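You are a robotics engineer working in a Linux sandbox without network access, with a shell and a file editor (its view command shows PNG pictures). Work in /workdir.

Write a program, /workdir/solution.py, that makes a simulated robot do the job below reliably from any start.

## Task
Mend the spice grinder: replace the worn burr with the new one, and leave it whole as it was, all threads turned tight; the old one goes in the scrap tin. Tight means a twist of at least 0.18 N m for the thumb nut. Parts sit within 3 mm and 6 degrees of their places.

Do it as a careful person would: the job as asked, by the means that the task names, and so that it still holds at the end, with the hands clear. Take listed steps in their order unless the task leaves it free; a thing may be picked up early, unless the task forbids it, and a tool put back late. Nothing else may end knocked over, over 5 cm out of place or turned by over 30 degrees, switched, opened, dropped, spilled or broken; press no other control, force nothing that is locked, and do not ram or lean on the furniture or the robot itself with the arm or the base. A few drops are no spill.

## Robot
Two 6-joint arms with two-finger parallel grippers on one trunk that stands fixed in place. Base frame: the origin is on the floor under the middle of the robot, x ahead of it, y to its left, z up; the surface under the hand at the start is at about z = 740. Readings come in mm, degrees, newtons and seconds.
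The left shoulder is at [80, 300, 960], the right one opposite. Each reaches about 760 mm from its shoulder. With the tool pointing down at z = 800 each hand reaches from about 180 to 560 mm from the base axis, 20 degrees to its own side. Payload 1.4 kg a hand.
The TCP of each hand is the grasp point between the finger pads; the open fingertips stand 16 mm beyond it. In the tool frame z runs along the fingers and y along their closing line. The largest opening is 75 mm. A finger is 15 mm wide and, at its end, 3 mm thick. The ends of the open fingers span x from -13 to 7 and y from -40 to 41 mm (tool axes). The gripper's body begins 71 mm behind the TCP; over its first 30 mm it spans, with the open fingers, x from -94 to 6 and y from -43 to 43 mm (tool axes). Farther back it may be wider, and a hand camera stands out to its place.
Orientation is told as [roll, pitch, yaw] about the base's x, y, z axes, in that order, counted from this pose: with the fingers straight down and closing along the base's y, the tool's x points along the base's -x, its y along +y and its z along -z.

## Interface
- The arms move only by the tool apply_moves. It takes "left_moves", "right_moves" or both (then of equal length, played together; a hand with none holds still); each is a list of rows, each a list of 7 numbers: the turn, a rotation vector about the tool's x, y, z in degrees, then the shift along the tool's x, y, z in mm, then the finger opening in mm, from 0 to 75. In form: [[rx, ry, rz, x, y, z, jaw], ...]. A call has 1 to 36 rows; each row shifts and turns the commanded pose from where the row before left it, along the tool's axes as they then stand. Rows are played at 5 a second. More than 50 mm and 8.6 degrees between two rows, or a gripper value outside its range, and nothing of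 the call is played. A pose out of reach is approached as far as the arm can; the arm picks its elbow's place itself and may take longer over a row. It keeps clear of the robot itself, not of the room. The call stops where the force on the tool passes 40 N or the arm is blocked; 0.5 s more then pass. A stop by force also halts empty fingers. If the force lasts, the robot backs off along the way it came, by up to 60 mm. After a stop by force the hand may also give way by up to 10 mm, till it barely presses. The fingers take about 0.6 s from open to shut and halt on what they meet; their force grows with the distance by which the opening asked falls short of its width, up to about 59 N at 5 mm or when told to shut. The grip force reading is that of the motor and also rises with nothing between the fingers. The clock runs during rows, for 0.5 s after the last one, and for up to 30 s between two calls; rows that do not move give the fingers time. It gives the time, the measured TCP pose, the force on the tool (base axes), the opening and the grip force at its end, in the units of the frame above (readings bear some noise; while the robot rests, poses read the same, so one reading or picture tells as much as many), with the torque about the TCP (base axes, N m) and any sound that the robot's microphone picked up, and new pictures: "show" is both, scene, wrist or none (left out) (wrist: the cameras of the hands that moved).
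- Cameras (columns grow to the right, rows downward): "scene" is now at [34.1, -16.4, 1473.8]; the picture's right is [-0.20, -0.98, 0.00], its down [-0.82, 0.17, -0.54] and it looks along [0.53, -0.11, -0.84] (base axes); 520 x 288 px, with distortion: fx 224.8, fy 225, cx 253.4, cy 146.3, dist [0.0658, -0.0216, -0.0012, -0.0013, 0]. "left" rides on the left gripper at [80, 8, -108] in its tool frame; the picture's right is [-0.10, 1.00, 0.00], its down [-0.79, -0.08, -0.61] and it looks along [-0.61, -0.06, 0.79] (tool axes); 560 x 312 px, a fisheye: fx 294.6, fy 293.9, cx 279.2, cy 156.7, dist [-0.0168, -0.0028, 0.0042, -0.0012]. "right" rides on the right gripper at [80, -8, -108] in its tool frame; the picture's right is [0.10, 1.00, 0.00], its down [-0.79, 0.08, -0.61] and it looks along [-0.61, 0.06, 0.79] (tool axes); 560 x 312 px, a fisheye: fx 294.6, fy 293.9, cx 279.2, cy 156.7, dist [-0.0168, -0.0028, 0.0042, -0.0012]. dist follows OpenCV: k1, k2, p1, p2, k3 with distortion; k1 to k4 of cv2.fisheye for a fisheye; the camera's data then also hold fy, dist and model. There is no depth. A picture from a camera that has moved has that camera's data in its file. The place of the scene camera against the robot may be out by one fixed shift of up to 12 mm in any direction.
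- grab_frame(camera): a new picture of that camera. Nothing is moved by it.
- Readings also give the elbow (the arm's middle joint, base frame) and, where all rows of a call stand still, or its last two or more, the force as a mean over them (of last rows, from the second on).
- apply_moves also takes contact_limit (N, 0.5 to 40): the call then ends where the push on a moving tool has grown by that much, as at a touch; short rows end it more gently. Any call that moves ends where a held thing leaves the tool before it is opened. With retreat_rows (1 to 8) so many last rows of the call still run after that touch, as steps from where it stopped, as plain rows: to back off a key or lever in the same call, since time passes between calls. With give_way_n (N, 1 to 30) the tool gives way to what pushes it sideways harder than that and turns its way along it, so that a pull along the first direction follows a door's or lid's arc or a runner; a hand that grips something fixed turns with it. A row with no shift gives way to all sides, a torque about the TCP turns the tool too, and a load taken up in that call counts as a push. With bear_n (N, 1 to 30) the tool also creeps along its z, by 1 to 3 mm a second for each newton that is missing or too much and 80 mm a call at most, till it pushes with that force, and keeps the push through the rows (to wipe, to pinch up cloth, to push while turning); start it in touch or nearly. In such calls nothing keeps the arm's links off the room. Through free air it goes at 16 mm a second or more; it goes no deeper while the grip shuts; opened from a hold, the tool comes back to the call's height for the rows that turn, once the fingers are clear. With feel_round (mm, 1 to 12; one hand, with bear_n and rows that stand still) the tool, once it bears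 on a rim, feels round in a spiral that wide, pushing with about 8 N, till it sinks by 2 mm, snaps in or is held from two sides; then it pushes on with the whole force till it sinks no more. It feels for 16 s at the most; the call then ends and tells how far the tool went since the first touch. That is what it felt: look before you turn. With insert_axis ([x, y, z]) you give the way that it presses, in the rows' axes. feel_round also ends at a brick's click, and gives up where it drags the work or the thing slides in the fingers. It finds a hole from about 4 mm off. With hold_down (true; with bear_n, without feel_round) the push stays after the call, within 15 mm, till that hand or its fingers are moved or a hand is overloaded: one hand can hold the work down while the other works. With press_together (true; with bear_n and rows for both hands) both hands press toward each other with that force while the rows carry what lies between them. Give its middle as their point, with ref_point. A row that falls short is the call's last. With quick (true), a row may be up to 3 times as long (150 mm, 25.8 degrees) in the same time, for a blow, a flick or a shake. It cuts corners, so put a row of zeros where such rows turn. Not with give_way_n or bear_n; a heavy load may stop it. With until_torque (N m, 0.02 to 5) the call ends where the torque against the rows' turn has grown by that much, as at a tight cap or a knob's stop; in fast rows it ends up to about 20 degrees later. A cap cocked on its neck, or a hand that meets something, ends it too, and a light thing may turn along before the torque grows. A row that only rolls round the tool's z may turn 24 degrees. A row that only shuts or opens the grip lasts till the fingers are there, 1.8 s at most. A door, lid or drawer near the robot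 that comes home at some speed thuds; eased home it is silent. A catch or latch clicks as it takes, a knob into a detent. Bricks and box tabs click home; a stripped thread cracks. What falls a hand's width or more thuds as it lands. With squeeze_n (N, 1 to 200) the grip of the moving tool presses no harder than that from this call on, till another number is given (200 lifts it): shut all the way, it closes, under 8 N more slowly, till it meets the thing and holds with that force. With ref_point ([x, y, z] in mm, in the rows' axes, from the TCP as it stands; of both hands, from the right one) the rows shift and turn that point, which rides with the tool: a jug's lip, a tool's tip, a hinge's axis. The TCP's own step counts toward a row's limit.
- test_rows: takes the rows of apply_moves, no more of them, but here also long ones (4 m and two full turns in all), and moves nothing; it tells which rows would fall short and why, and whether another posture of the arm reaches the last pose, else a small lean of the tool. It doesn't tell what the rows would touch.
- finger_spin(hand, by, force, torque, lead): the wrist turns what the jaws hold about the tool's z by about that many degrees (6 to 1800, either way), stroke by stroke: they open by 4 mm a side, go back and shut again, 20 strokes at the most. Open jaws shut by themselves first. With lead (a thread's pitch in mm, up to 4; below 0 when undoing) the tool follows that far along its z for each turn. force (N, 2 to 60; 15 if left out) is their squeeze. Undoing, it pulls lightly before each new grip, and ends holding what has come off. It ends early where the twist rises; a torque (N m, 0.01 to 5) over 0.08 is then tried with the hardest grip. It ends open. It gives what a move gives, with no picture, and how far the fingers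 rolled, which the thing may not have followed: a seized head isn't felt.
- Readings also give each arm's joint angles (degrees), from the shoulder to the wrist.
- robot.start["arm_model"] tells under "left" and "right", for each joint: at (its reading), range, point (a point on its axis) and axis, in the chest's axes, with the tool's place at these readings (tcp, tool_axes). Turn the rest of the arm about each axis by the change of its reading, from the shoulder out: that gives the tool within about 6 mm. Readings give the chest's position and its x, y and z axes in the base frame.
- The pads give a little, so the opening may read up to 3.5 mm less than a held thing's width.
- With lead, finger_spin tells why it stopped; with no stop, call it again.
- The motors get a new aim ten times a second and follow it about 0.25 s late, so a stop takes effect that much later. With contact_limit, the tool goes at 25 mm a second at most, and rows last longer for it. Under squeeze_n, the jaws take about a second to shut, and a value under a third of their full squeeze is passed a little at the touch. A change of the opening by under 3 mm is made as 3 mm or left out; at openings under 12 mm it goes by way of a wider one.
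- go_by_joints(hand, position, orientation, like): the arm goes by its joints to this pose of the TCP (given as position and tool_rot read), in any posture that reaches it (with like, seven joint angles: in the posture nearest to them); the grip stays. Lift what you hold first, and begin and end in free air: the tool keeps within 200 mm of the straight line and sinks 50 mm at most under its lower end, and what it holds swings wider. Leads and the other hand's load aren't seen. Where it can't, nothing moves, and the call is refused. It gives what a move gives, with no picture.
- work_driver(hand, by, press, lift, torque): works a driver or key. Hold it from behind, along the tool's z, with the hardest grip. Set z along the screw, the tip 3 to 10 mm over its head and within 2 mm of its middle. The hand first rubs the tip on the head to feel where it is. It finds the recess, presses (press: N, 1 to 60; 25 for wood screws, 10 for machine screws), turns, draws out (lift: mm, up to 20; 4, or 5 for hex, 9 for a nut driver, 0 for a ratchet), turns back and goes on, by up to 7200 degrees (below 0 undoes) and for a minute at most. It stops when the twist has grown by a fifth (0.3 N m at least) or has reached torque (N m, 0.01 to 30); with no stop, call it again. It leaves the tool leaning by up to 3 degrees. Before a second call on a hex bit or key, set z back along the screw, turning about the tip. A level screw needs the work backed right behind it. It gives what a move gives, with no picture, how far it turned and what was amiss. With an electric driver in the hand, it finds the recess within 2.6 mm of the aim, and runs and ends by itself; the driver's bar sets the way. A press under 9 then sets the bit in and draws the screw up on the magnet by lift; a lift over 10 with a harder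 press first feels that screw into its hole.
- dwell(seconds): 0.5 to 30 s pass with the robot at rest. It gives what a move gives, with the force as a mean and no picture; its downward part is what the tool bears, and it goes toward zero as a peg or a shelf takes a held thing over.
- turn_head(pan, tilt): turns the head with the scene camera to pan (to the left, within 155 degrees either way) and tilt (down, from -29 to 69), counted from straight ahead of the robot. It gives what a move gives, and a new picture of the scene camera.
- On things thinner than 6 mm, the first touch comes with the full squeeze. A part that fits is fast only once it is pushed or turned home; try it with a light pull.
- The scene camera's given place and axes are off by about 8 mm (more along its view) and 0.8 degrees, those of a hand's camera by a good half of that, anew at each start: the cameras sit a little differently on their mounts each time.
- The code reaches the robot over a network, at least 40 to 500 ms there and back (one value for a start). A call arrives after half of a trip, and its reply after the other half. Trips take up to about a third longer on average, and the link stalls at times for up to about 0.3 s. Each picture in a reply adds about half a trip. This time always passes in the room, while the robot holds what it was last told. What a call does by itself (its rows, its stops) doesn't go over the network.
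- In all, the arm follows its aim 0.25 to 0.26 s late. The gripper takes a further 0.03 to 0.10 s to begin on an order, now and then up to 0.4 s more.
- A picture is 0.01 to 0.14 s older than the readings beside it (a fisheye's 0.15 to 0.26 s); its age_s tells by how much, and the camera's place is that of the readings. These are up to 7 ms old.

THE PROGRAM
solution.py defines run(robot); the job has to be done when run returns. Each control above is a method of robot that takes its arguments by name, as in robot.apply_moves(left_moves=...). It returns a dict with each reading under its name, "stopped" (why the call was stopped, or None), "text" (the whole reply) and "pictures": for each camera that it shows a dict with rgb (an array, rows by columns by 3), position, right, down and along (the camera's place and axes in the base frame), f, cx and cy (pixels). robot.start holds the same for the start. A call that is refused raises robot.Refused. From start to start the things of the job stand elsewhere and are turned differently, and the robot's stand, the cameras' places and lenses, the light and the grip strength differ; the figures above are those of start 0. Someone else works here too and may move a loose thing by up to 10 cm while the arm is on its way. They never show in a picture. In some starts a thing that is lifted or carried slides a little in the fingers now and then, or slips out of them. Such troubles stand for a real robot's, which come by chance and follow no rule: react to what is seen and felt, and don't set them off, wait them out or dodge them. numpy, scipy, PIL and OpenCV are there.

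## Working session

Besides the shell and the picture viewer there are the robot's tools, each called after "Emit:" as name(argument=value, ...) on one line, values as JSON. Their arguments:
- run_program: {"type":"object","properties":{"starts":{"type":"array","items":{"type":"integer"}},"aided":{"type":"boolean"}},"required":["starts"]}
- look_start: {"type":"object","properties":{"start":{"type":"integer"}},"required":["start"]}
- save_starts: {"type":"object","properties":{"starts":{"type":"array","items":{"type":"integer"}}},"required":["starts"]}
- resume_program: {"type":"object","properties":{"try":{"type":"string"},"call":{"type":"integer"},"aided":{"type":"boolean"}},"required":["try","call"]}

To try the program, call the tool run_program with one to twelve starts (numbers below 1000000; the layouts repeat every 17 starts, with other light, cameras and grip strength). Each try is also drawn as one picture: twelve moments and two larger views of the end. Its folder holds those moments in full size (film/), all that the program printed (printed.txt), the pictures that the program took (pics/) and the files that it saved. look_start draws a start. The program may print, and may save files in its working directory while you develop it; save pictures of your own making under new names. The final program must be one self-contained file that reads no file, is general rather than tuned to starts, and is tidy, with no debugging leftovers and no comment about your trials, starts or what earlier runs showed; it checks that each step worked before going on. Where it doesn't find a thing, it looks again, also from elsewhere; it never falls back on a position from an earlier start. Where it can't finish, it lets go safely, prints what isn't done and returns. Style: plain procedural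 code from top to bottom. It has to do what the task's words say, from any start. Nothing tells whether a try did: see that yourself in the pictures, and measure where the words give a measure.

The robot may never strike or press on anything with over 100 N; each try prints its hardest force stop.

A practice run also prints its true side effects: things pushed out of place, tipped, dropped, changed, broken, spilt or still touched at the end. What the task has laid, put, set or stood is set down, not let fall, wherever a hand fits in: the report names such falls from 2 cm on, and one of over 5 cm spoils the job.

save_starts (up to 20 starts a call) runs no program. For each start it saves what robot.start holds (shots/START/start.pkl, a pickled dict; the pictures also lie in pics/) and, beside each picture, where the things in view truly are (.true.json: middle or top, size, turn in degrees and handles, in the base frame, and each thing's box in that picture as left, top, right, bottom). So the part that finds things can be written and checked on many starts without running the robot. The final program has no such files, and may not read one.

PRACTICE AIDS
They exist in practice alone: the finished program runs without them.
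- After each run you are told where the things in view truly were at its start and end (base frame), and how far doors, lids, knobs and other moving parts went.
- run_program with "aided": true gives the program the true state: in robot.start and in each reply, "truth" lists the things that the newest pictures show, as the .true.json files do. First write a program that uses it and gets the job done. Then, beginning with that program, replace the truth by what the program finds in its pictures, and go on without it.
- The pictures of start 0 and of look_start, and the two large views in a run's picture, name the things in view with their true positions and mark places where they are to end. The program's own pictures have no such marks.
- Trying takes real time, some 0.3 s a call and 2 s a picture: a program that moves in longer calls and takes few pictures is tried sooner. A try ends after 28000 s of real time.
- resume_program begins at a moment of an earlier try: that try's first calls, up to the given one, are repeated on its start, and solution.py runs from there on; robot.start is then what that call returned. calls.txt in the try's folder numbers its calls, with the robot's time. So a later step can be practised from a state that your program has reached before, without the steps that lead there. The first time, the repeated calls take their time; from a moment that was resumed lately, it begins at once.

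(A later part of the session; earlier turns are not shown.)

```bash
cd /workdir && cat dev/way.py dev/see.py
```

```text
from find import *
from functools import lru_cache


def tool_at(p, pitch, yaw):
    """The tool's pose with the closing line level and the fingers leaning ahead by pitch."""
    return frame(p, turn("z", yaw) @ turn("y", -pitch) @ DOWN)


def wrapped(angle):
    return (angle + 180) % 360 - 180


def heading(v):
    return np.degrees(np.arctan2(v[1], v[0]))


def bearing(arm, p):
    return heading(p - shoulder(arm.hand)[1])


def distance(arm, p):
    return np.linalg.norm((p - shoulder(arm.hand)[1])[:2])


def polar(arm, radius, angle, z):
    base = shoulder(arm.hand)[1]
    return np.array([base[0], base[1], z]) + turn("z", angle) @ [radius, 0, 0]


def yaw_of(T):
    return heading(T[:3, 1]) - 90


def tilt_of(T):
    return np.degrees(np.arccos(np.clip(T[2, 2], -1, 1)))


def upright(T):
    return frame(T[:3, 3], turn("z", yaw_of(T)))


def facing(arm, p, pitch, side, back, height):
    """A pose of the tool that far before and above a point, turned by side from the arm's bearing to it."""
    yaw = bearing(arm, p) + side
    return tool_at(p + turn("z", yaw) @ [-back, 0, height], pitch, yaw)


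def grinder_shape(bench, without=()):
    return BASE + [piece for name in bench.fitted if name not in without for piece in seated(name)]


def things(bench, without=()):
    """All that is known to stand on the table, as solids with their poses."""
    loose = [(SHAPE[name], T) for name, T in bench.places.items() if name not in without]
    return loose + ([] if bench.grinder is None or "grinder" in without else [(grinder_shape(bench, without), bench.grinder)])


@lru_cache
def hand_skin(width):
    return np.vstack([skin(gripper(width) + WRIST_AND_CAMERA), skin([s for s in gripper(width) if s["colour"]], 5)])


@lru_cache
def part_skin(name):
    return skin(SHAPE[name], 8)


def hand_points(arm):
    """Points on the hand and on what it holds, in the tool's frame."""
    points = hand_skin(round(max(arm.jaw, arm.width)))
    return np.vstack([points, apply(arm.grip, part_skin(arm.held))]) if arm.held else points


def room(points, T, others):
    """How far the points of the hand at this pose stay from the table and from the other things."""
    placed = apply(T, points)
    return min(placed[:, 2].min() - TABLE, clearance(placed, others))


def is_free(arm, bench, poses, margin):
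    """Whether the hand can take all these poses with that much room round it."""
    points, others = hand_points(arm), things(bench)
    return all(reachable(arm, T, 3) for T in poses) and all(room(points, T, others) > margin for T in poses)


def by_joints(arm, A, B):
    """Poses from A to B on the way along which all joints turn evenly."""
    a, b = readings_for(arm, A), readings_for(arm, B)
    count = int((np.abs(b - a) / [4, 4, 5, 6, 6, 7]).max()) + 1
    return [tool_pose(arm, a + (b - a) * k / count) for k in range(1, count + 1)]


def way_out(arm, T, level, radius):
    """Poses from T straight up to that level, as far as the arm reaches, and then back to that distance from its base."""
    way = [T]
    while True:
        T = way[-1]
        up, back = raised(T, 20), frame(turn("z", bearing(arm, T[:3, 3])) @ [-20, 0, 0]) @ T
        if T[2, 3] < level and reachable(arm, up, 4):
            way.append(up)
        elif distance(arm, T[:3, 3]) > radius and reachable(arm, back, 4):
            way.append(back)
        else:
            return way


def travel(arm, bench, goal):
    """Goes to a pose by the lowest way that stays clear of the things on the table."""
    start = tool_pose(arm)
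    far = abs(bearing(arm, goal[:3, 3]) - bearing(arm, start[:3, 3])) > 12
    points, others = hand_points(arm), things(bench)
    for margin in (20, 10):
        for level in np.arange(min(start[2, 3], goal[2, 3]), 1080, 20):
            out, back = (way_out(arm, T, level, 490 if far else 800) for T in (start, goal))
            aloft = [tool_at(polar(arm, 330, bearing(arm, T[:3, 3]), level), 25, bearing(arm, T[:3, 3])) for T in (start, goal)]
            for via in ([], aloft) if level > 1000 else ([],):
                stops = [out[-1]] + via + [back[-1]]
                across = [T for A, B in zip(stops, stops[1:]) for T in by_joints(arm, A, B)]
                if is_free(arm, bench, across, margin) and all(room(points, T, others) > 2 for T in out[2:] + back[2:]):
                    log("  travel", margin, int(level), len(via), goal[:3, 3], len(out), len(across), len(back))
                    return follow(arm, out[1:] + across + back[::-1][1:], 5)
    raise Trouble("there is no clear way for the hand")
from way import *
from scipy.optimize import least_squares


def look(arm):
    """A view from the hand's camera: the picture, the camera's true pose, and what hides part of it."""
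    pic = arm.robot.grab_frame(camera=arm.hand)["pictures"][arm.hand]
    tool = tool_pose(arm)
    view = pic, tool @ arm.eye, [(gripper(arm.width), tool)] + ([(SHAPE[arm.held], tool @ arm.grip)] if arm.held else [])
    dbg.keep(arm, view)
    return view


def behind(view, others):
    """The view with more things that may hide what is looked for."""
    return view[0], view[1], view[2] + others


def look_from(arm, bench, goals):
    """A view from the first of these poses that is free, as a list that is empty where none is."""
    for goal in goals:
        if is_free(arm, bench, [goal], 15):
            travel(arm, bench, goal)
            return [look(arm)]
    return []


def overview(arm, bench, radius, angles):
    """Views of the table from high above."""
    return [view for angle in angles
            for view in look_from(arm, bench, [tool_at(polar(arm, radius, angle, z), pitch, angle)
                                               for pitch in (0, 8, 16, 30) for z in (1010, 980)])]


def close_views(arm, bench, p):
    """Views of a point from near by, from the left, the right and the front."""
    stances = ((22, 45, 70), (35, 70, 60), (45, 95, 55), (22, 70, 130), (40, 130, 130))
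    return [view for side in (-40, 40, 0)
            for view in look_from(arm, bench, [facing(arm, p, pitch, share * side, back, height)
                                               for pitch, back, height in stances for share in (1, 0.6)])]


def find_camera_mount(arm):
    """Finds how the hand's camera truly sits from where the fingers show in its pictures."""
    nominal, T, spread = arm.eye, np.eye(4), doubt([6, 4, 7], 0.3)
    for arm.jaw, fit in ((75, search), (20, refine), (48, refine)):
        play(arm, [], 4)
        T, share, spread = fit(gripper(arm.width), T, spread, [(look(arm)[0], nominal, [])], nominal[:3, 3])
        log("mount", arm.width, round(share, 2), gap(inv(T) @ nominal, nominal))
    if share < 0.4:
        raise Trouble("the fingers cannot be made out")
    arm.eye, arm.jaw = inv(T) @ nominal, 75


def fit_arm(arm, sightings, grinder):
    """Fits the errors of the arm's readings and the grinder's place to where the camera saw the grinder."""
    home = backward(arm.hand, tool_at(polar(arm, 320, 0, 880), 0, 0))

    def unpack(x):
        arm.offset = x[:6]
        arm.shift = forward(arm.hand, home)[:3, 3] - forward(arm.hand, home + x[:6])[:3, 3] + x[6:9]
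        return frame([x[9], x[10], TABLE], turn("z", x[11]))

    def misses(x):
        place, out = unpack(x), [x[:9] / [0.7, 1, 1, 4, 3, 3, 3, 3, 8]]
        for q, seen, weight in sightings:
            tool = tool_pose(arm, q)
            step = gap(place, tool @ seen)
            step[:3] += np.cross(np.radians(step[3:]), tool[:3, 3] - place[:3, 3])
            out.append(weight @ step)
        return np.concatenate(out)

    start = np.concatenate([arm.offset, np.zeros(3), grinder[:2, 3], [yaw_of(grinder)]])
    fit = least_squares(misses, start, loss="soft_l1", f_scale=2)
    dbg.CTX["fit"] = (fit.x, np.abs(fit.fun[9:]).reshape(-1, 6).max(1))
    return unpack(fit.x)


SURVEY = [(25, 0, 60, 250), (30, -45, 30, 225), (30, 45, 30, 225), (15, 0, 20, 235), (45, 0, 70, 200),
          (45, 35, 115, 110), (30, 0, 130, 90), (45, -35, 115, 110), (25, -35, 130, 100)]


def survey(arm, bench):
    """Looks at the grinder from several sides to learn its place and the errors of the arm's readings."""
    shape, sightings, misses = grinder_shape(bench, ["crank"]), [], 0
    for stance in SURVEY:
        for view in look_from(arm, bench, [facing(arm, bench.grinder[:3, 3], *stance)]):
            tool = tool_pose(arm)
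            seen, share, spread = search(shape, bench.grinder, doubt(4, 1.5) if sightings else doubt(12, 3.5), [view], tool[:3, 3])
            dbg.draw(view, [(shape, seen)], "survey %.2f" % share)
            log("survey", stance, round(share, 2), gap(seen, bench.grinder))
            if share < 0.48:
                misses += 1
                continue
            if not sightings and "crank" in bench.fitted:
                seen = max(quarter_turns(seen), key=lambda G: edge_count(seated("crank"), G, behind(view, [(shape, seen)])))
                bench.grinder = on_table(seen)
            sightings.append((arm.q, inv(tool) @ seen, np.linalg.cholesky(inv(spread + doubt(0.5, 0.15))).T))
            bench.grinder = fit_arm(arm, sightings, bench.grinder)
        if misses > 1:
            return False
    log("arm", *dbg.CTX.get("fit", ()))
    return len(sightings) > 2


def quarter_turns(T):
    return [T @ frame(R=turn("z", angle)) for angle in (0, 90, 180, 270)]


def edge_count(shape, T, view):
    """How many points of the shape's outline lie on edges near that pose."""
    return refine(shape, T, doubt(1, 1.5), [view])[1] * len(visible(shape, T, view))


def on_table(T):
    return frame([T[0, 3], T[1, 3], TABLE], turn("z", yaw_of(T)))


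def middle(name, T):
    points = apply(T, corners(SHAPE[name]))
    return (points.min(0) + points.max(0)) / 2


def recognise(bench, name, views, near=None):
    """Looks for a thing in the views, near a point or all over the table. Gives its pose and how well it fits."""
    shape = grinder_shape(bench) if name == "grinder" else SHAPE[name]
    views = [behind(view, things(bench, [name])) for view in views]
    maps = [likeness(view, colours_of(shape)) for view in views]
    spots = likely_spots(shape, views, maps, 4) if views else []
    if near is not None:
        spots = [p for p in spots if np.linalg.norm((p - near)[:2]) < 60] + [np.array([near[0], near[1], TABLE])]
    if name in SEAT:
        if "board" in bench.places:
            spots += [p + [0, 0, 10] for p in spots if np.abs(apply(inv(bench.places["board"]), p)).max() < 75]
        tops = apply(bench.grinder, [(x, y, 72) for x in (-40, 40) for y in (-40, 40)] + [(0, 0, SEAT[name])])
        spots += [p for p in tops if near is None or np.linalg.norm((p - near)[:2]) < 70]
    T, fit = best_pose(shape, resting_turns(name), spots, views, maps, doubt([4, 4, 2], [3, 3, 8]))
    dbg.draws(views, shape, T, "%s %.2f" % (name, fit))
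    log("  recognise", name, round(fit, 2), T[:3, 3], T[:3, 2], round(yaw_of(T)))
    return (T if name in SEAT else on_table(T)), fit


def find_grinder(arm, bench):
    """Finds the grinder, and with it the errors of the arm's readings."""
    before = bench.grinder
    for radius, angles in ((280, (-12, 12, 32)), (250, (-30, 0, 22, 45)), (340, (40, 20, 0, -20))):
        views = overview(arm, bench, radius, angles)
        T, fit = max((recognise(bench, "grinder", [view]) for view in views), key=lambda found: found[1], default=(None, 0))
        if fit > 0.45:
            bench.grinder = T if before is None else min(quarter_turns(T), key=lambda G: abs(gap(G, before)[5]))
            if survey(arm, bench):
                return
    raise Trouble("the grinder is not to be found")


def seat_pose(grinder, name):
    return upright(grinder @ frame([0, 0, SEAT[name]]))


def note(bench, name, T):
    """Keeps where a thing was seen: in its seat on the grinder, or loose."""
    off = gap(T, seat_pose(bench.grinder, name)) if name in SEAT else np.full(6, np.inf)
    if np.linalg.norm(off[:2]) < 4 and abs(off[2]) < (9 if name == "nut" else 2.5) and tilt_of(T) < 9:
        bench.fitted.append(name)
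    else:
        bench.places[name] = T


def find_lost(arm, bench):
    """Looks for all things whose place is not known, from above and then from close by."""
    if "grinder" in bench.lost:
        find_grinder(arm, bench)
        bench.lost.remove("grinder")
    for radius, angles in ((310, (40, 15, -10, -32)), (250, (-40, -15, 10, 35)), (350, (48, 28, 5, -20, -42))):
        views = overview(arm, bench, radius, angles) if bench.lost else []
        for name in list(bench.lost):
            T, fit = recognise(bench, name, views)
            if fit > 0.2:
                bench.places[name] = T
                near = close_views(arm, bench, middle(name, T))
                del bench.places[name]
                T, fit = recognise(bench, name, near, middle(name, T))
            if fit > 0.4:
                note(bench, name, T)
                bench.lost.remove(name)
    if bench.lost:
        raise Trouble("not to be found: " + ", ".join(bench.lost))


def fit_or_search(shape, T, near, far, views, pivot=None):
    """Fits a pose close to the belief, or farther from it where that matches clearly better."""
    close = refine(shape, T, near, views, pivot)
    wide = search(shape, T, far, views, pivot, 2000, 3)
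    return (wide if wide[1] > 1.1 * close[1] + 0.04 else close)[:2]


def see_grinder(arm, bench, view):
    """Where the grinder shows in this view. Its crank and nut have play, and only count as hiding it."""
    loose = [name for name in ("crank", "nut") if name in bench.fitted]
    view = behind(view, [(seated(name), bench.grinder) for name in loose] + things(bench, ["grinder"]))
    shape = grinder_shape(bench, loose)
    T, share = fit_or_search(shape, bench.grinder, doubt(1.5, 0.4), doubt(4, 1.2), [view], tool_pose(arm)[:3, 3])
    dbg.draw(view, [(shape, T)] + view[2][1:2], "grinder %.2f" % share)
    log("  grinder", view[0]["n"], round(share, 2), gap(T, bench.grinder))
    if share < 0.35:
        raise Trouble("the grinder is not where it was", "grinder")
    return T


def see_on_shaft(arm, bench, name, height=0):
    """Sees a part that is on the shaft about that high over its seat. Gives the seat, and how the part lies against it."""
    pic, camera, hiding = look(arm)
    view, fitted = (pic, camera, hiding[:1]), [part for part in bench.fitted if part != name]
    rest = SimpleNamespace(grinder=bench.grinder, places=bench.places, fitted=fitted)
    rest.grinder = see_grinder(arm, rest, behind(view, [(seated(name), raised(bench.grinder, height))]))
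    seat, view = rest.grinder @ frame([0, 0, SEAT[name]]), behind(view, things(rest))
    near, far = doubt([0.5, 0.5, 1], [1.5, 1.5, 2]), doubt([0.7, 0.7, 5], [2, 2, 4])
    T, share = fit_or_search(SHAPE[name], raised(seat, height), near, far, [view])
    dbg.draw(view, [(SHAPE[name], T)], "%s %.2f" % (name, share))
    log("  on shaft", name, round(share, 2), gap(T, seat))
    if share < 0.3:
        raise Trouble("the %s is not on the shaft" % name, name)
    return upright(seat), gap(T, seat)


def see_part(bench, name, view, least):
    """Fits a loose thing to a view and keeps its pose. At least that share of its outline has to show."""
    view = behind(view, things(bench, [name]))
    T, share = fit_or_search(SHAPE[name], bench.places[name], doubt(1.5, [0.7, 0.7, 2]), doubt([5, 5, 2], [1.5, 1.5, 5]), [view])
    dbg.draw(view, [(SHAPE[name], T)], "%s %.2f" % (name, share))
    log("  part", name, view[0]["n"], round(share, 2), gap(T, bench.places[name]))
    if share < least:
        raise Trouble("the %s is not where it was" % name, name)
    bench.places[name] = T
    return T


def see_grip(arm, view):
    """Updates how the held part lies in the fingers."""
    shape, own = SHAPE[arm.held], (view[0], arm.eye, [(gripper(arm.width), np.eye(4))])
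    T, share = fit_or_search(shape, arm.grip, doubt([0.8, 0.6, 0.8], 0.6), doubt([4, 1, 4], [1.5, 6, 1.5]), [own], PAD)
    if share < 0.35:
        T, share, _ = search(shape, arm.grip, doubt([8, 1, 8], [3, 20, 3]), [own], PAD)
    dbg.draw(own, [(shape, T)], "grip %.2f" % share)
    log("  grip", view[0]["n"], round(share, 2), gap(T, arm.grip), "w", arm.width)
    if share > 0.3:
        arm.grip = T
```

```bash
cd /workdir && cat dev/hand.py dev/dbg.py
```

```text
from see import *

SQUEEZE = 35
LEAST_PITCH, MOST_PITCH = -40, 46
# How far the fingers lean against a part's axis on the shaft, so that the shaft's tip stays clear of the palm.
LEAN = {"nut": 30, "crank": 30, "hopper": 30, "ring": 45, "worn burr": 45, "new burr": 45}
# Where a part can be gripped, the best first: a point in its own frame, and its width there.
BURR_HOLDS = [((0, 0, 11.5), 32), ((0, 0, 14.3), 32), ((0, 0, 7), 32)]
HOLDS = {"nut": [((0, 0, 10.6), 25), ((0, 0, 13), 25), ((0, 0, 8), 25)],
         "crank": [((0, 0, 14.4), 21.6), ((0, 0, 16), 21.6), ((68.5, 0, 27), 22.5)],
         "hopper": [((0, 0, 62), 19), ((0, 0, 14), 53.7)],
         "ring": [((0, 0, 16), 45)], "worn burr": BURR_HOLDS, "new burr": BURR_HOLDS}


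def pad_at(p, pitch, yaw):
    """The tool's pose that has the middle of its pads at a point."""
    return tool_at(p, pitch, yaw) @ frame(-PAD)


def lean_of(grip):
    return np.degrees(np.arctan2(-grip[0, 2], -grip[2, 2]))


def holds(arm):
    return abs(arm.width - arm.span) < 3.5


def close_on(arm, name, place, width, squeeze=SQUEEZE):
    grip = inv(tool_pose(arm)) @ place
    arm.jaw, arm.span, arm.empty_bias = 0, width, arm.bias.copy()
    play(arm, [], 1, squeeze_n=squeeze)
    if not holds(arm):
        raise Trouble("the fingers missed the %s" % name, name)
    if abs(grip[1, 3]) < 6:
        grip[1, 3] = 0
    arm.held, arm.grip = name, grip


def let_go(arm, spare=14):
    arm.jaw, arm.held, arm.bias = min(75, arm.span + spare), None, arm.empty_bias
    play(arm, [], 2)


def check_held(arm):
    """Makes sure that the part is still in the fingers, and sees how it lies there."""
    if not holds(arm):
        raise Trouble("the %s has left the fingers" % arm.held)
    view = look(arm)
    see_grip(arm, view)
    return view


def forget(bench, name):
    """Marks a thing as one that has to be looked for."""
    for thing in ["board", name] if name == "new burr" else [name]:
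        bench.places.pop(thing, None)
        bench.fitted = [part for part in bench.fitted if part != thing]
        bench.lost = [other for other in bench.lost if other != thing] + [thing]


def lift_height(bench, place):
    """How far a part has to go straight up to be clear of what it stands on or in."""
    x, y, z = place[:3, 3] - bench.grinder[:3, 3]
    return max(35, SHAFT_TOP + 12 - z) if np.hypot(x, y) < 15 else 35


def back_off(arm, bench):
    """Gets the hand up into free air after a mishap, with the part if it still holds one that is loose."""
    play(arm, [], 3)
    if arm.held and not holds(arm):
        forget(bench, arm.held)
    if arm.jaw == 0 and (arm.held is None or arm.held in bench.lost + bench.fitted):
        let_go(arm, 22)
    lift = lift_height(bench, tool_pose(arm) @ arm.grip) if arm.held else 35
    follow(arm, way_out(arm, tool_pose(arm), min(tool_pose(arm)[2, 3] + lift, 1010), 800)[1:], free=False)


def hand_fits(arm, tool, opening, others, heights):
    """Whether the hand can take this pose and those heights above it. The fingers may come nearer to things than the rest."""
    points, poses = hand_skin(opening), [raised(tool, z) for z in heights]
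    fingers, body = points[points[:, 2] > -45], points[points[:, 2] <= -45]
    return (all(reachable(arm, T, 4) for T in poses)
            and all(room(fingers, T, others) > 0.5 and room(body, T, others) > 5 for T in poses))


def choose_grip(arm, bench, name, place):
    """The handiest way to grip a part that lies so: its pose in the tool's frame, its width and the opening to come with."""
    toward, lift, others = bearing(arm, place[:3, 3]), lift_height(bench, place), things(bench, [name])
    yaws = heading(place[:3, 0]) + np.array([90, -90]) if name == "crank" else toward + np.arange(-110, 111, 5)
    changes = np.array([0, 5, 10, -4] + ([] if lift > 35 else [-10, 20, -20, 35, -35, 50, -50, 70, -70]))
    options = []
    for yaw in yaws:
        ahead, skew, up = turn("z", -yaw) @ place[:3, 2]
        tilt = np.degrees(np.arctan2(ahead, up))
        cost = 0.15 * abs(wrapped(yaw - toward)) + 100 * abs(skew)
        if name == "crank":
            cost += 30 * (wrapped(heading(place[:3, 0]) - yaw) * crank_side(arm, bench) < 0)
        elif abs(skew) > 0.14:
            continue
        for pitch in np.unique(np.clip(wrapped(LEAN[name] - tilt) + changes, LEAST_PITCH, MOST_PITCH)):
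            options += [(cost + abs(wrapped(pitch + tilt - LEAN[name])) + 4 * rank + 3 * (spare < 22), pitch, yaw, rank, spare)
                        for rank in range(len(HOLDS[name])) for spare in (22, 12)]
    for cost, pitch, yaw, rank, spare in sorted(options):
        point, width = HOLDS[name][rank]
        tool, opening = pad_at(apply(place, point), pitch, yaw), min(75, round(width + spare))
        if (hand_fits(arm, tool, opening, others, (0, 14, 28, lift))
                and all(clearance(apply(raised(tool, z), hand_skin(opening)), [(SHAPE[name], place)]) > -3 for z in (0, 14))):
            log("  choose", name, "cost %.0f pitch %.0f side %.0f" % (cost, pitch, wrapped(yaw - toward)), rank, spare, "lean %.0f" % lean_of(inv(tool) @ place))
            return inv(tool) @ place, width, opening
    raise Trouble("the %s lies out of reach" % name, name)


def crank_side(arm, bench):
    """1 where the crank belongs to the left as the arm faces the grinder, -1 where to the right."""
    return np.sign(wrapped(yaw_of(bench.grinder) - bearing(arm, bench.grinder[:3, 3])))


def pose_of(bench, name):
    if name in bench.fitted:
        return seat_pose(bench.grinder, name)
    return upright(bench.places[name]) if tilt_of(bench.places[name]) < 7 else bench.places[name]


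def see_place(arm, bench, name, least):
    if name in bench.fitted:
        return seat_pose(see_grinder(arm, bench, look(arm)), name)
    see_part(bench, name, look(arm), least)
    return pose_of(bench, name)


def take(arm, bench, name):
    """Grips a part, wherever it is, and lifts it clear."""
    place = pose_of(bench, name)
    grip, width, arm.jaw = choose_grip(arm, bench, name, place)
    travel(arm, bench, raised(place @ inv(grip), 28))
    for height, least in ((8, 0.5 if name == "crank" else 0.36), (0, 0.3)):
        place = see_place(arm, bench, name, least)
        move(arm, raised(place @ inv(grip), height))
    settle(arm, place @ inv(grip), 0.8)
    close_on(arm, name, place if name in bench.fitted else see_place(arm, bench, name, 0.25), width)
    dbg.state(arm, "gripped")
    bench.places.pop(name, None)
    bench.fitted = [part for part in bench.fitted if part != name]
    lift = lift_height(bench, place)
    for height in np.linspace(0, lift, int(lift / 36) + 2)[1:]:
        move(arm, raised(place @ inv(grip), height), 6, rest=2)
        log("  lift", gap(tool_pose(arm), raised(place @ inv(grip), height)))
    if gap(tool_pose(arm) @ arm.grip, place)[2] < lift - 10:
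        raise Trouble("the %s does not come up" % name)
    check_held(arm)


def in_the_way(arm, bench, points):
    """Whether something with these points would stand where the hand needs room at the tin or the new burr."""
    for name in {"tin", "new burr"} & set(bench.places):
        p = bench.places[name][:3, 3]
        ahead, aside, _ = ((points - p) @ turn("z", bearing(arm, p))).T
        if ((ahead > -220) & (ahead < 70) & (np.abs(aside) < 55)).any():
            return True
    return False


def parking(arm, bench):
    """The tool's pose that puts the held part on a clear place of the table, as upright as the grip allows."""
    lean, stances, spots = lean_of(arm.grip), [], []
    for side in (0, 30, -30, 60, -60, 85, -85, 108, -108):
        for pitch in np.unique(np.clip(lean + np.array([0, -8, 8]), LEAST_PITCH, MOST_PITCH)):
            turned = wrapped(heading((tool_at((0, 0, 0), pitch, side) @ arm.grip)[:3, 0]) - 90 * crank_side(arm, bench))
            stances.append((4 * abs(lean - pitch) + 0.2 * abs(side) + abs(turned) * (arm.held == "crank"), pitch, side))
    rightmost = bearing(arm, bench.places.get("board", bench.grinder)[:3, 3]) - 5
    for angle in np.arange(max(rightmost, -40), 58, 3):
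        for radius in range(300, 510, 20):
            p = polar(arm, radius, angle, TABLE)
            away = p - bench.grinder[:3, 3]
            if p[0] > 330 and away[0] < 50 and np.linalg.norm(away) > 125:
                burr = np.linalg.norm(p - bench.places["new burr"][:3, 3]) if "new burr" in bench.places else 200
                spots.append((4 * (away[1] < 0) + 0.3 * max(170 - burr, 0) - 0.05 * radius, p))
    own, others = apply(arm.grip, part_skin(arm.held)), things(bench)
    points = np.vstack([own, hand_skin(min(75, round(arm.span + 22)))])
    options = sorted((cost + more + 0.6 * (45 - margin), pitch, side, k, margin) for cost, pitch, side in stances
                     for k, (more, _) in enumerate(spots) for margin in (45, 30, 20, 10))
    for cost, pitch, side, k, margin in options:
        tool = tool_at(spots[k][1], pitch, bearing(arm, spots[k][1]) + side)
        tool = raised(tool, TABLE - apply(tool, points)[:, 2].min())
        if (not in_the_way(arm, bench, apply(tool, own)) and all(reachable(arm, raised(tool, z), 7) for z in (0, 40))
                and all(clearance(apply(raised(tool, z), points), others) > margin for z in (0, 60))):
            log("  parking", tool[:3, 3], "cost %.0f pitch %.0f side %.0f margin %d" % (cost, pitch, side, margin))
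            return tool
    raise Trouble("there is no room on the table for the %s" % arm.held)


def lowered(arm, tool, level):
    """The pose at the height where the lowest point of the hand and its load is at that level."""
    return raised(tool, level - apply(tool, hand_points(arm))[:, 2].min())


def release(arm, bench, tool, spare):
    """Lowers the held part to this pose of the tool, lets go and draws the hand up. Gives the part's pose."""
    move(arm, raised(tool, 9))
    settle(arm, raised(tool, 9), 2)
    move(arm, raised(tool, -2), 2.5, free=False)
    dbg.state(arm, "down")
    name, place = arm.held, tool_pose(arm) @ arm.grip
    bench.places[name] = upright(place) if tilt_of(place) < 15 else place
    let_go(arm, spare)
    move(arm, raised(tool, 30), 8)
    return place


def set_down(arm, bench):
    """Puts the held part on the table. One that may topple there is looked for anew."""
    name, tool = arm.held, parking(arm, bench)
    travel(arm, bench, raised(tool, 25))
    check_held(arm)
    if tilt_of(release(arm, bench, lowered(arm, tool, TABLE), 20)) < 15:
        see_part(bench, name, look(arm), 0.36)
    else:
        forget(bench, name)
import pickle,numpy as np,cv2
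np.set_printoptions(precision=2,suppress=True,linewidth=220)
LOG=None
def log(*a):
    global LOG
    if LOG is None: LOG=open('log.txt','w')
    print(*a,file=LOG,flush=True)
def truth(s,name):
    for x in s.get('truth') or []:
        if x['name']==name and 'centre' in x: return x
N=[0,0];CTX={}
def keep(arm,view):
    CTX["held"]=arm.held;CTX["grip"]=arm.grip
    N[0]+=1;pic=view[0];pic['n']=N[0]
    pickle.dump(dict(pic=dict(pic),C=view[1],tool=view[2][0][1],width=arm.width,q=arm.q,t=arm.reply['t'],truth=arm.reply.get('truth'),ctx=dict(CTX)),open('v%03d.pkl'%N[0],'wb'))
    cv2.imwrite('v%03d_right.png'%N[0],pic['rgb'][:,:,::-1])
def draw(view,items,label=''):
    import mdl
    N[1]+=1
    im=mdl.overlay(view[0],[(s,T,view,c) for (s,T),c in zip(items,[(0,255,255),(255,0,255),(0,255,0),(255,255,0)])],label='v%d %s'%(view[0].get('n',0),label))
    cv2.imwrite('o%03d.jpg'%N[1],im)
def tr(s):
    return ' | '.join('%s %s y%d t%d'%(x['name'].split()[-1][:4],[int(v) for v in x['centre']],x['yaw'],x['tilt']) for x in s.get('truth') or [] if 'centre' in x and x['name'].split()[-1] not in('leaflet','tin','board'))
class Counting:
    def __init__(s,robot,n=0): globals()['AIDED']=robot.start.get('truth') is not None;s._r=robot;s.n=n;s.start=robot.start;s.Refused=robot.Refused
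    def __getattr__(s,k):
        f=getattr(s._r,k)
        def g(**kw):
            s.n+=1;return f(**kw)
        return g
def checkpoint(name,arm,*more):
    r=arm.robot;arm.robot=None;rep=arm.reply;arm.reply={k:v for k,v in rep.items() if k!='pictures'}
    pickle.dump((r.n,N,arm,more),open('cp_%s.pkl'%name,'wb'));arm.robot=r;log('CHECKPOINT',name,'call',r.n)
def restore(robot,f):
    n,NN,arm,more=pickle.load(open(f,'rb'));arm.robot=Counting(robot,n);N[:]=NN
    return (arm,*more)

def trace(arm,rows,last,qc):
    r=arm.reply
    with open('trace.pkl','ab') as f: pickle.dump(dict(t=r['t'],rows=rows,last=last,qc=qc,q=arm.q,F=r.get('right_mean force'),F1=r['right_contact_force'],T=r['right_ft_torque'],w=arm.width,gf=r['right_finger_force'],ctx=dict(CTX),text=r['text']),f)
def traces(run):
    out=[];f=open(run+'/trace.pkl','rb')
    while True:
        try: out.append(pickle.load(f))
        except EOFError: return out
def state(arm,tag):
    r=arm.reply;extra=[l for l in r['text'].split('\n') if not l.startswith(('right_','left_','t:','chest','head','right joints'))]
    s=tr(arm.robot.grab_frame(camera='right'),arm.held) if r.get('truth') is not None or AIDED else ''
    log('%.1f'%r['t'],tag,'w',arm.width,r['right_finger_force'],'F',r.get('right_mean force'),'T',r['right_ft_torque'],extra or '',s)
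AIDED=False
def tr(s,only=None):
    return ' | '.join('%s %s y%d t%d'%(x['name'].replace('spice grinder ','').replace('grinding ','').replace('grinder ','').replace('brass ','').replace('thumb ',''),[int(v) for v in x['centre']],x['yaw'],x['tilt']) for x in s.get('truth') or [] if 'centre' in x and x['name'].split()[-1] not in('leaflet','tin','board') and (only is None or only in x['name'] or 'base' in x['name']))
def step(name,arm,bench):
    CTX['step']=name;log('=====',name,'t',arm.reply['t'],'view',N[0],'bias',arm.bias);checkpoint(name.replace(' ','_'),arm,bench)
def scene(robot):
    r=robot.grab_frame(camera='scene');k=CTX['scenes']=CTX.get('scenes',0)+1
    pickle.dump(dict(pic=r['pictures']['scene'],truth=r.get('truth')),open('scene%d.pkl'%k,'wb'));cv2.imwrite('scene%d.png'%k,r['pictures']['scene']['rgb'][:,:,::-1])
def layout():
    import os,json,glob
    s=int(os.getcwd().split('start')[-1].split('_')[0])%17;th={}
    for f in glob.glob('/workdir/shots/%d/pics/*.true.json'%s):
        for x in json.load(open(f))['things']:
            if 'centre' in x: th.setdefault(x['name'],x)
    return th
def seed(robot,bench):
    global AIDED
    from vis import frame,turn
    AIDED=bool(robot.start.get('truth'));th=layout()
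    P=lambda n,z:frame([*th[n]['centre'][:2],z],turn('z',th[n]['yaw']))
    bench.grinder=P('thumb nut',740)
    bench.places.update({'tin':P('scrap tin',740),'board':P('spares board',740),'new burr':P('new burr',th['new burr']['foot_top_z'][0])})
def leaning(arm,bench):
    if layout()['new burr']['tilt']>5: raise SystemExit
def draws(views,shape,T,label=''):
    import mdl
    N[1]+=1
    if views: mdl.tile([mdl.overlay(v[0],[(shape,T,v,(0,255,255))],sc=1.5,label='v%d %s'%(v[0].get('n',0),label)) for v in views],2,'o%03d.jpg'%N[1])
```

```bash
cd /workdir && cat dev/job.py
```

```text
from hand import *

THREAD_PITCH = 1.0
TIGHT = 0.24


def swing(arm, tool, axis, angle, rise=0.0, **options):
    """Swings the hand from that pose round an upright axis, rising that much on the way. Gives the pose at the end."""
    poses = [moved(tool, k * np.array([0, 0, rise, 0, 0, angle]), axis) for k in np.linspace(0, 1, int(abs(angle) / 7.5) + 2)[1:]]
    follow(arm, poses, **options)
    return poses[-1]


def nut_pose(place, yaw):
    return pad_at(apply(place, HOLDS["nut"][0][0]), LEAN["nut"], yaw)


def stroke_range(arm, bench):
    """The two directions between which the hand can swing round the nut."""
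    seat = seat_pose(bench.grinder, "nut")
    toward = bearing(arm, seat[:3, 3])
    ends = [max(a for a in range(0, 86, 5) if a == 0 or reachable(arm, raised(nut_pose(seat, toward + way * a), 28), 8))
            for way in (-1, 1)]
    return toward - ends[0], toward + ends[1]


def reach_nut(arm, bench, yaw):
    """Brings the open fingers round the nut. Gives its height over its seat."""
    arm.jaw = 47
    travel(arm, bench, raised(nut_pose(seat_pose(bench.grinder, "nut"), yaw), 30))
    seat, off = see_on_shaft(arm, bench, "nut", 3)
    move(arm, raised(nut_pose(seat, yaw), off[2] + 8))
    move(arm, raised(nut_pose(seat, yaw), off[2]))
    return off[2]


def grip_nut(arm, bench, yaw, height, squeeze):
    """Looks at the nut between the open fingers and grips it. Gives its pose and its height over its seat."""
    seat, off = see_on_shaft(arm, bench, "nut", height)
    place = raised(seat, off[2])
    settle(arm, nut_pose(place, yaw), 1.2)
    close_on(arm, "nut", place, HOLDS["nut"][0][1], squeeze)
    return place, off[2]


def unscrew(arm, bench):
    """Turns the nut up its thread, stroke by stroke, until it comes away in the fingers."""
    first, last = stroke_range(arm, bench)
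    height, heights, rise = reach_nut(arm, bench, first), [], THREAD_PITCH * (last - first) / 360
    while len(heights) * rise < 10:
        place, height = grip_nut(arm, bench, first, height, SQUEEZE)
        tool = swing(arm, nut_pose(place, first), place[:3, 3], last - first, rise, rest=1, free=False)
        dbg.state(arm, "undo %d" % len(heights))
        height += rise
        heights.append(height)
        if height > 5.5 or (len(heights) > 3 and height < heights[-4] + rise):
            move(arm, raised(tool, 7), 2, free=False)
            if see_on_shaft(arm, bench, "nut", height + 3.5)[1][2] > height + 3.5:
                bench.fitted.remove("nut")
                move(arm, raised(tool, 22), 4)
                check_held(arm)
                return
            move(arm, tool, 3, rest=1, free=False)
        let_go(arm)
        swing(arm, tool, place[:3, 3], first - last, rest=4)
    raise Trouble("the nut does not come off")


def get_hold(arm, bench, name):
    """Sees to it that the part is in the fingers."""
    if arm.held is None and name == "nut" and name in bench.fitted:
        unscrew(arm, bench)
    elif arm.held is None:
        take(arm, bench, name)


def park(arm, bench, name):
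    get_hold(arm, bench, name)
    set_down(arm, bench)


def tin_pose(arm, bench):
    """The tool's pose that has the held part inside the tin, as low over its floor as the arm reaches."""
    tin, options = bench.places["tin"], []
    own, others = apply(arm.grip, part_skin(arm.held)), things(bench, ["tin"])
    walls = [(SHAPE["tin"][1:], tin)]
    for pitch in range(30, 67, 3):
        for short in (0, 8, 14, 20, 26):
            tool = facing(arm, tin[:3, 3], pitch, 0, 7 + short, 0)
            tool = lowered(arm, tool, TABLE + 4.5)
            drop = apply(tool, own)[:, 2].min() - TABLE
            options.append((drop + 0.2 * short + 0.2 * abs(pitch - lean_of(arm.grip)), pitch, short, tool))
    for cost, pitch, short, tool in sorted(options, key=lambda option: option[0]):
        poses = [raised(tool, z) for z in (0, 15, 45)]
        if (all(reachable(arm, T, 3) for T in poses) and room(hand_points(arm), poses[2], others) > 8
                and all(clearance(apply(T, np.vstack([own, hand_skin(round(arm.span + 10))])), walls + others) > 3 for T in poses)):
            log("  tin", pitch, short, "drop %.1f" % (apply(tool, own)[:, 2].min() - TABLE - 4), tool[:3, 3])
            return tool
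    raise Trouble("the tin is out of reach", "tin")


def see_tin(arm, bench):
    """Looks at the tin from before it, and gives that view."""
    stances = [(pitch, 0, back, 80) for back in (70, 110, 150, 200) for pitch in (25, 35)]
    views = look_from(arm, bench, [facing(arm, bench.places["tin"][:3, 3], *stance) for stance in stances])
    if not views:
        raise Trouble("the tin is out of sight", "tin")
    bench.places["tin"] = on_table(see_part(bench, "tin", views[0], 0.4))
    return views[0]


def in_tin(bench, name):
    return name in bench.places and (np.abs(apply(inv(bench.places["tin"]), middle(name, bench.places[name]))) < [46, 36, 45]).all()


def scrap(arm, bench, name):
    """Lays a part on the floor of the tin."""
    if in_tin(bench, name):
        return
    get_hold(arm, bench, name)
    see_tin(arm, bench)
    travel(arm, bench, raised(tin_pose(arm, bench), 45))
    bench.places["tin"] = on_table(see_part(bench, "tin", check_held(arm), 0.3))
    laid = release(arm, bench, tin_pose(arm, bench), 10)
    bench.places[name], fit = recognise(bench, name, [see_tin(arm, bench)], middle(name, laid))
    if fit < 0.25 or not in_tin(bench, name):
        raise Trouble("the %s does not show in the tin" % name, name)


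def fitting_pose(arm, bench):
    """The held part's pose in its seat as the hand can bring it there, or None if the grip does not suit."""
    name, seat = arm.held, seat_pose(bench.grinder, arm.held)
    if not -6 < lean_of(arm.grip) - LEAN[name] < 12 or np.linalg.norm(apply(inv(arm.grip), PAD)[:2]) > 9:
        return None
    side = wrapped(yaw_of(seat @ inv(arm.grip)) - bearing(arm, seat[:3, 3]))
    as_it_was = [0] if name == "crank" or abs(side) < 45 else []
    for angle in as_it_was + [other - side for other in (0, -25, 25, -50, 50) if name != "crank"]:
        place = seat @ frame(R=turn("z", angle))
        if all(reachable(arm, raised(place @ inv(arm.grip), z), 3) for z in (0, SHAFT_TOP + 17 - SEAT[name])):
            return place
    return None


def hover(arm, bench, seat):
    """Holds the part just over the tip of the shaft, on its axis. Gives the seat as it shows from there."""
    name = arm.held
    above, tolerance = SHAFT_TOP + 3 - SEAT[name], 0.9 if name in ("crank", "nut") else 1.4
    travel(arm, bench, raised(seat @ inv(arm.grip), above + 14))
    for _ in range(5):
        tip = apply(see_grinder(arm, bench, check_held(arm)), [0, 0, SHAFT_TOP])
        seat = frame(tip - [0, 0, SHAFT_TOP - SEAT[name]], seat[:3, :3])
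        miss = gap(tool_pose(arm) @ arm.grip, raised(seat, above))
        log("  hover", miss)
        if np.linalg.norm(miss[:2]) < tolerance and abs(miss[2]) < 2.5:
            break
        settle(arm, raised(seat @ inv(arm.grip), above), 0.7 * tolerance, arm.grip[:3, 3])
    return seat


def sink(arm, seat, height):
    """Lowers the held part on the shaft to that height over its seat, feeling round where it is caught."""
    for k in range(14):
        goal = frame(turn("z", 137.5 * k) @ [(0.8 + 0.13 * k) * (k > 0), 0, 0]) @ raised(seat @ inv(arm.grip), height)
        if force(arm)[2] > 5 and k:
            move(arm, raised(goal, miss[2] + 2), 2, rest=1, free=False)
        move(arm, raised(goal, -3), 3)
        miss = gap(tool_pose(arm) @ arm.grip, raised(seat, height))
        log("  sink", k, round(height, 1), miss, force(arm))
        if miss[2] < 2.5:
            return
        if k % 4 == 1:
            check_held(arm)
    raise Trouble("the %s does not go down the shaft" % arm.held)


def put_on(arm, bench, name):
    """Puts a part into its seat on the shaft; the nut onto the end of its thread."""
    for _ in range(5):
        get_hold(arm, bench, name)
        seat = fitting_pose(arm, bench)
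        if seat is not None:
            break
        set_down(arm, bench)
        find_lost(arm, bench)
    else:
        raise Trouble("the %s cannot be gripped the right way up" % name)
    seat = hover(arm, bench, seat)
    below = [(grinder_shape(bench), bench.grinder)]
    fingers = apply(frame(seat_pose(bench.grinder, name)[:3, 3], seat[:3, :3]) @ inv(arm.grip), hand_skin(round(arm.width)))
    end = 5.5 if name == "nut" else next((z for z in range(9) if clearance(fingers + [0, 0, z], below) > 0), 9)
    top = SHAFT_TOP + 3 - SEAT[name]
    for height in np.linspace(top, end, int((top - end) / 17) + 2)[1:]:
        sink(arm, seat, height)
    dbg.state(arm, "down")
    bench.fitted.append(name)
    if name == "nut":
        swing(arm, raised(seat @ inv(arm.grip), end - 2), seat[:3, 3], stroke_range(arm, bench)[0] - yaw_of(tool_pose(arm)), free=False)
    let_go(arm)
    move(arm, raised(tool_pose(arm), 28), 8)
    seat, off = see_on_shaft(arm, bench, name, end * (name == "nut"))
    dbg.state(arm, "fitted")
    if off[2] > (8 if name == "nut" else 2.5):
        bench.fitted.remove(name)
        bench.places[name] = moved(seat, off, seat[:3, 3])
        raise Trouble("the %s is not down in its seat" % name)


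def twist(arm, axis):
    """The torque that the hand feels about an upright axis."""
    lever = (tool_pose(arm)[:3, 3] - axis) / 1000
    return arm.reply[arm.hand + "_ft_torque"][2] + np.cross(lever, force(arm))[2]


def screw_on(arm, bench, name):
    """Runs the nut down its thread and turns it tight, in small steps once the twist rises above that of free turning."""
    if name not in bench.fitted:
        put_on(arm, bench, name)
    last, first = stroke_range(arm, bench)
    height, heights, idle, squeeze = reach_nut(arm, bench, first), [], [], 28
    while len(heights) < 5 or height < heights[-5] - 0.5 or (height < 1 and squeeze < 55 and len(heights) < 40):
        place, height = grip_nut(arm, bench, first, height, squeeze)
        heights.append(height)
        tool, left, net, firm = nut_pose(place, first), first - last, 0, 0
        while left > 3:
            step = min(left, 90 if height > 1.2 else 20 if net < 0.07 else 7)
            tool = swing(arm, tool, place[:3, 3], -step, -THREAD_PITCH * step / 360, rest=2, free=False)
            left -= step
            if height > 1.2:
                idle.append(twist(arm, place[:3, 3]))
            net = twist(arm, place[:3, 3]) - (np.median(idle) if idle else 0.1)
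            firm = firm + 1 if net > TIGHT and height < 1.2 else 0
            dbg.state(arm, "screw %d left %d net %.2f" % (len(heights), left, net))
            if firm == 2 or (firm and net > TIGHT + 0.08):
                let_go(arm)
                move(arm, raised(tool, 35), 8)
                return
        squeeze += 8 * (net > 0.12 and left < 4 and height < 0.3)
        let_go(arm)
        swing(arm, tool, place[:3, 3], first - last, rest=4)
    if height > 1:
        unscrew(arm, bench)
    raise Trouble("the nut does not turn tight")


def straighten(arm, bench, name):
    """Turns the crank back by its knob where the nut has dragged it round within its play."""
    knob, width = HOLDS[name][-1]
    seat = seat_pose(bench.grinder, name)
    grip = inv(pad_at(apply(seat, knob), 30, bearing(arm, apply(seat, knob)))) @ seat
    arm.jaw = 50
    travel(arm, bench, raised(seat @ inv(grip), 25))
    seat, off = see_on_shaft(arm, bench, name)
    if abs(off[5]) < 2.5:
        return
    place = seat @ frame(R=turn("z", off[5]))
    move(arm, raised(place @ inv(grip), 6))
    settle(arm, place @ inv(grip), 1.2)
    close_on(arm, name, place, width, 15)
    for _ in range(6):
        swing(arm, tool_pose(arm), seat[:3, 3], -off[5], free=False)
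        seat, off = see_on_shaft(arm, bench, name)
        if abs(off[5]) < 1.2:
            break
    let_go(arm, 22)
    move(arm, raised(tool_pose(arm), 35), 8)
    if abs(see_on_shaft(arm, bench, name)[1][5]) > 4:
        raise Trouble("the crank stays askew")


def rest_pose(arm):
    angle = bearing(arm, tool_pose(arm)[:3, 3])
    return tool_at(polar(arm, 300, angle, 1010), 15, angle)


def get_ready(arm, bench, name):
    """Rises straight up, clear of all that may stand on the table, and finds how the camera sits."""
    start = tool_pose(arm)
    poses = [start]
    for z in np.arange(start[2, 3] + 20, 1010, 20):
        leaning = [tool_at([*start[:2, 3], z], pitch, yaw_of(start)) for pitch in range(0, 60, 3)]
        poses += [T for T in leaning if reachable(arm, T, 3)][:1]
    follow(arm, poses[1:] + by_joints(arm, poses[-1], rest_pose(arm)), 4)
    find_camera_mount(arm)
    bench.lost = ["grinder", "tin", "board", "new burr"]


def persist(arm, bench, step, name):
    """Does a step. After a mishap it backs off, looks for what has gone astray and tries again."""
    for attempt in range(7):
        try:
            if attempt:
                back_off(arm, bench)
            find_lost(arm, bench)
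            step(arm, bench, name)
            return True
        except Trouble as trouble:
            print("%s: %s" % (name, trouble.args[0]))
            log("TROUBLE", arm.reply["t"], trouble.args)
            for thing in trouble.args[1:]:
                forget(bench, thing)
    return False


STEPS = [(get_ready, "camera", "set up the hand's camera"),
         (park, "nut", "unscrew the nut"), (park, "crank", "take off the crank"),
         (park, "hopper", "take off the hopper"), (park, "ring", "take off the ring"),
         (scrap, "worn burr", "put the worn burr in the tin"), (put_on, "new burr", "fit the new burr"),
         (put_on, "ring", "fit the ring"), (put_on, "hopper", "fit the hopper"), (put_on, "crank", "fit the crank"),
         (screw_on, "nut", "turn the nut tight"), (straighten, "crank", "set the crank straight")]


def withdraw(arm, bench, name):
    """Sets down what is still held, and draws the hand back."""
    if arm.held:
        set_down(arm, bench)
    arm.jaw = 75
    travel(arm, bench, rest_pose(arm))


def run(robot):
    robot = dbg.Counting(robot)
    arm = new_arm(robot, "right")
    bench = SimpleNamespace(grinder=None, fitted=["worn burr", "ring", "hopper", "crank", "nut"], places={}, lost=[])
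    work(arm, bench, list(STEPS))


def work(arm, bench, steps):
    while steps:
        dbg.step("%02d %s" % (len(STEPS) - len(steps), steps[0][1]), arm, bench)
        if not persist(arm, bench, *steps[0][:2]):
            break
        steps.pop(0)
    bench.lost = []
    persist(arm, bench, withdraw, "hand")
    print("Not done: " + "; ".join(step[2] for step in steps) if steps else "The grinder is mended.")
```

```bash
cd /workdir/runs && ls | tail -12 && grep -n -B14 -A6 "missed the worn" 015_start1/log.txt | cut -c1-220 | head -80
```

```text
013_start2
013_start4
013_start5
013_start8
013_start9
014_start0
015_start1
015_start12
015_start14
015_start4
015_start6
015_start8
264-  grip 62 0.77 [ 0.91  0.26 -0.7   0.03  0.69  0.02] w 44.6
265-  parking [ 358.17 -266.88  763.72] cost -11 pitch 46 side 0 margin 45
266-  travel 20 968 0 [ 358.17 -266.88  788.72] 2 8 10
267-  grip 63 0.73 [ 0.22  0.   -0.29 -0.06  0.03  0.06] w 44.6
268-  settle 2 [-0.03 -0.19  2.29]
269-481.8 down w 44.6 31.2 F [-0.57, 0.83, 5.11] T [-0.02, 0.18, -0.06]  base [470, -157, 828] y-82 t0 | ring [368, -266, 755] y-95 t1
270-  part ring 64 0.58 [ 0.06 -0.89 -0.81 -0.24  0.49  0.45]
271-===== 05 worn burr t 485.8 view 64 bias [ 0.88  0.48 -0.16 -0.44  0.71  0.47]
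272-CHECKPOINT 05_worn_burr call 245
273-  choose worn burr cost 4 pitch 45 side 0 1 22 lean 45
274-  travel 20 935 0 [ 468.89 -156.51  862.79] 8 8 5
275-  grinder 65 0.76 [-0.62  1.18  0.85 -0.03  0.09  0.06]
276-  grinder 66 0.75 [-0.35  0.82  0.87  0.12 -0.   -0.19]
277-  settle 5 [ 0.47 -0.04 -1.6 ]
278:TROUBLE 503.8 ('the fingers missed the worn burr', 'worn burr')
279-  travel 20 962 0 [ 297.47 -100.74  980.  ] 5 11 1
280-  travel 20 980 0 [ 359.44 -219.77 1010.  ] 1 7 1
281-  travel 20 1010 2 [ 365.29 -353.83 1010.  ] 1 17 1
282-  travel 20 1007 0 [ 322.89 -464.27 1010.  ] 1 6 1
283-    try 0.52 -> share 0.36 all 0.43 [ 469.9  -156.98  812.49] [-0.01  0.01  1.  ]
284-    try 0.50 -> share 0.47 all 0.49 [ 468.29 -157.67  817.79] [-0.36 -0.25  0.9 ]
```

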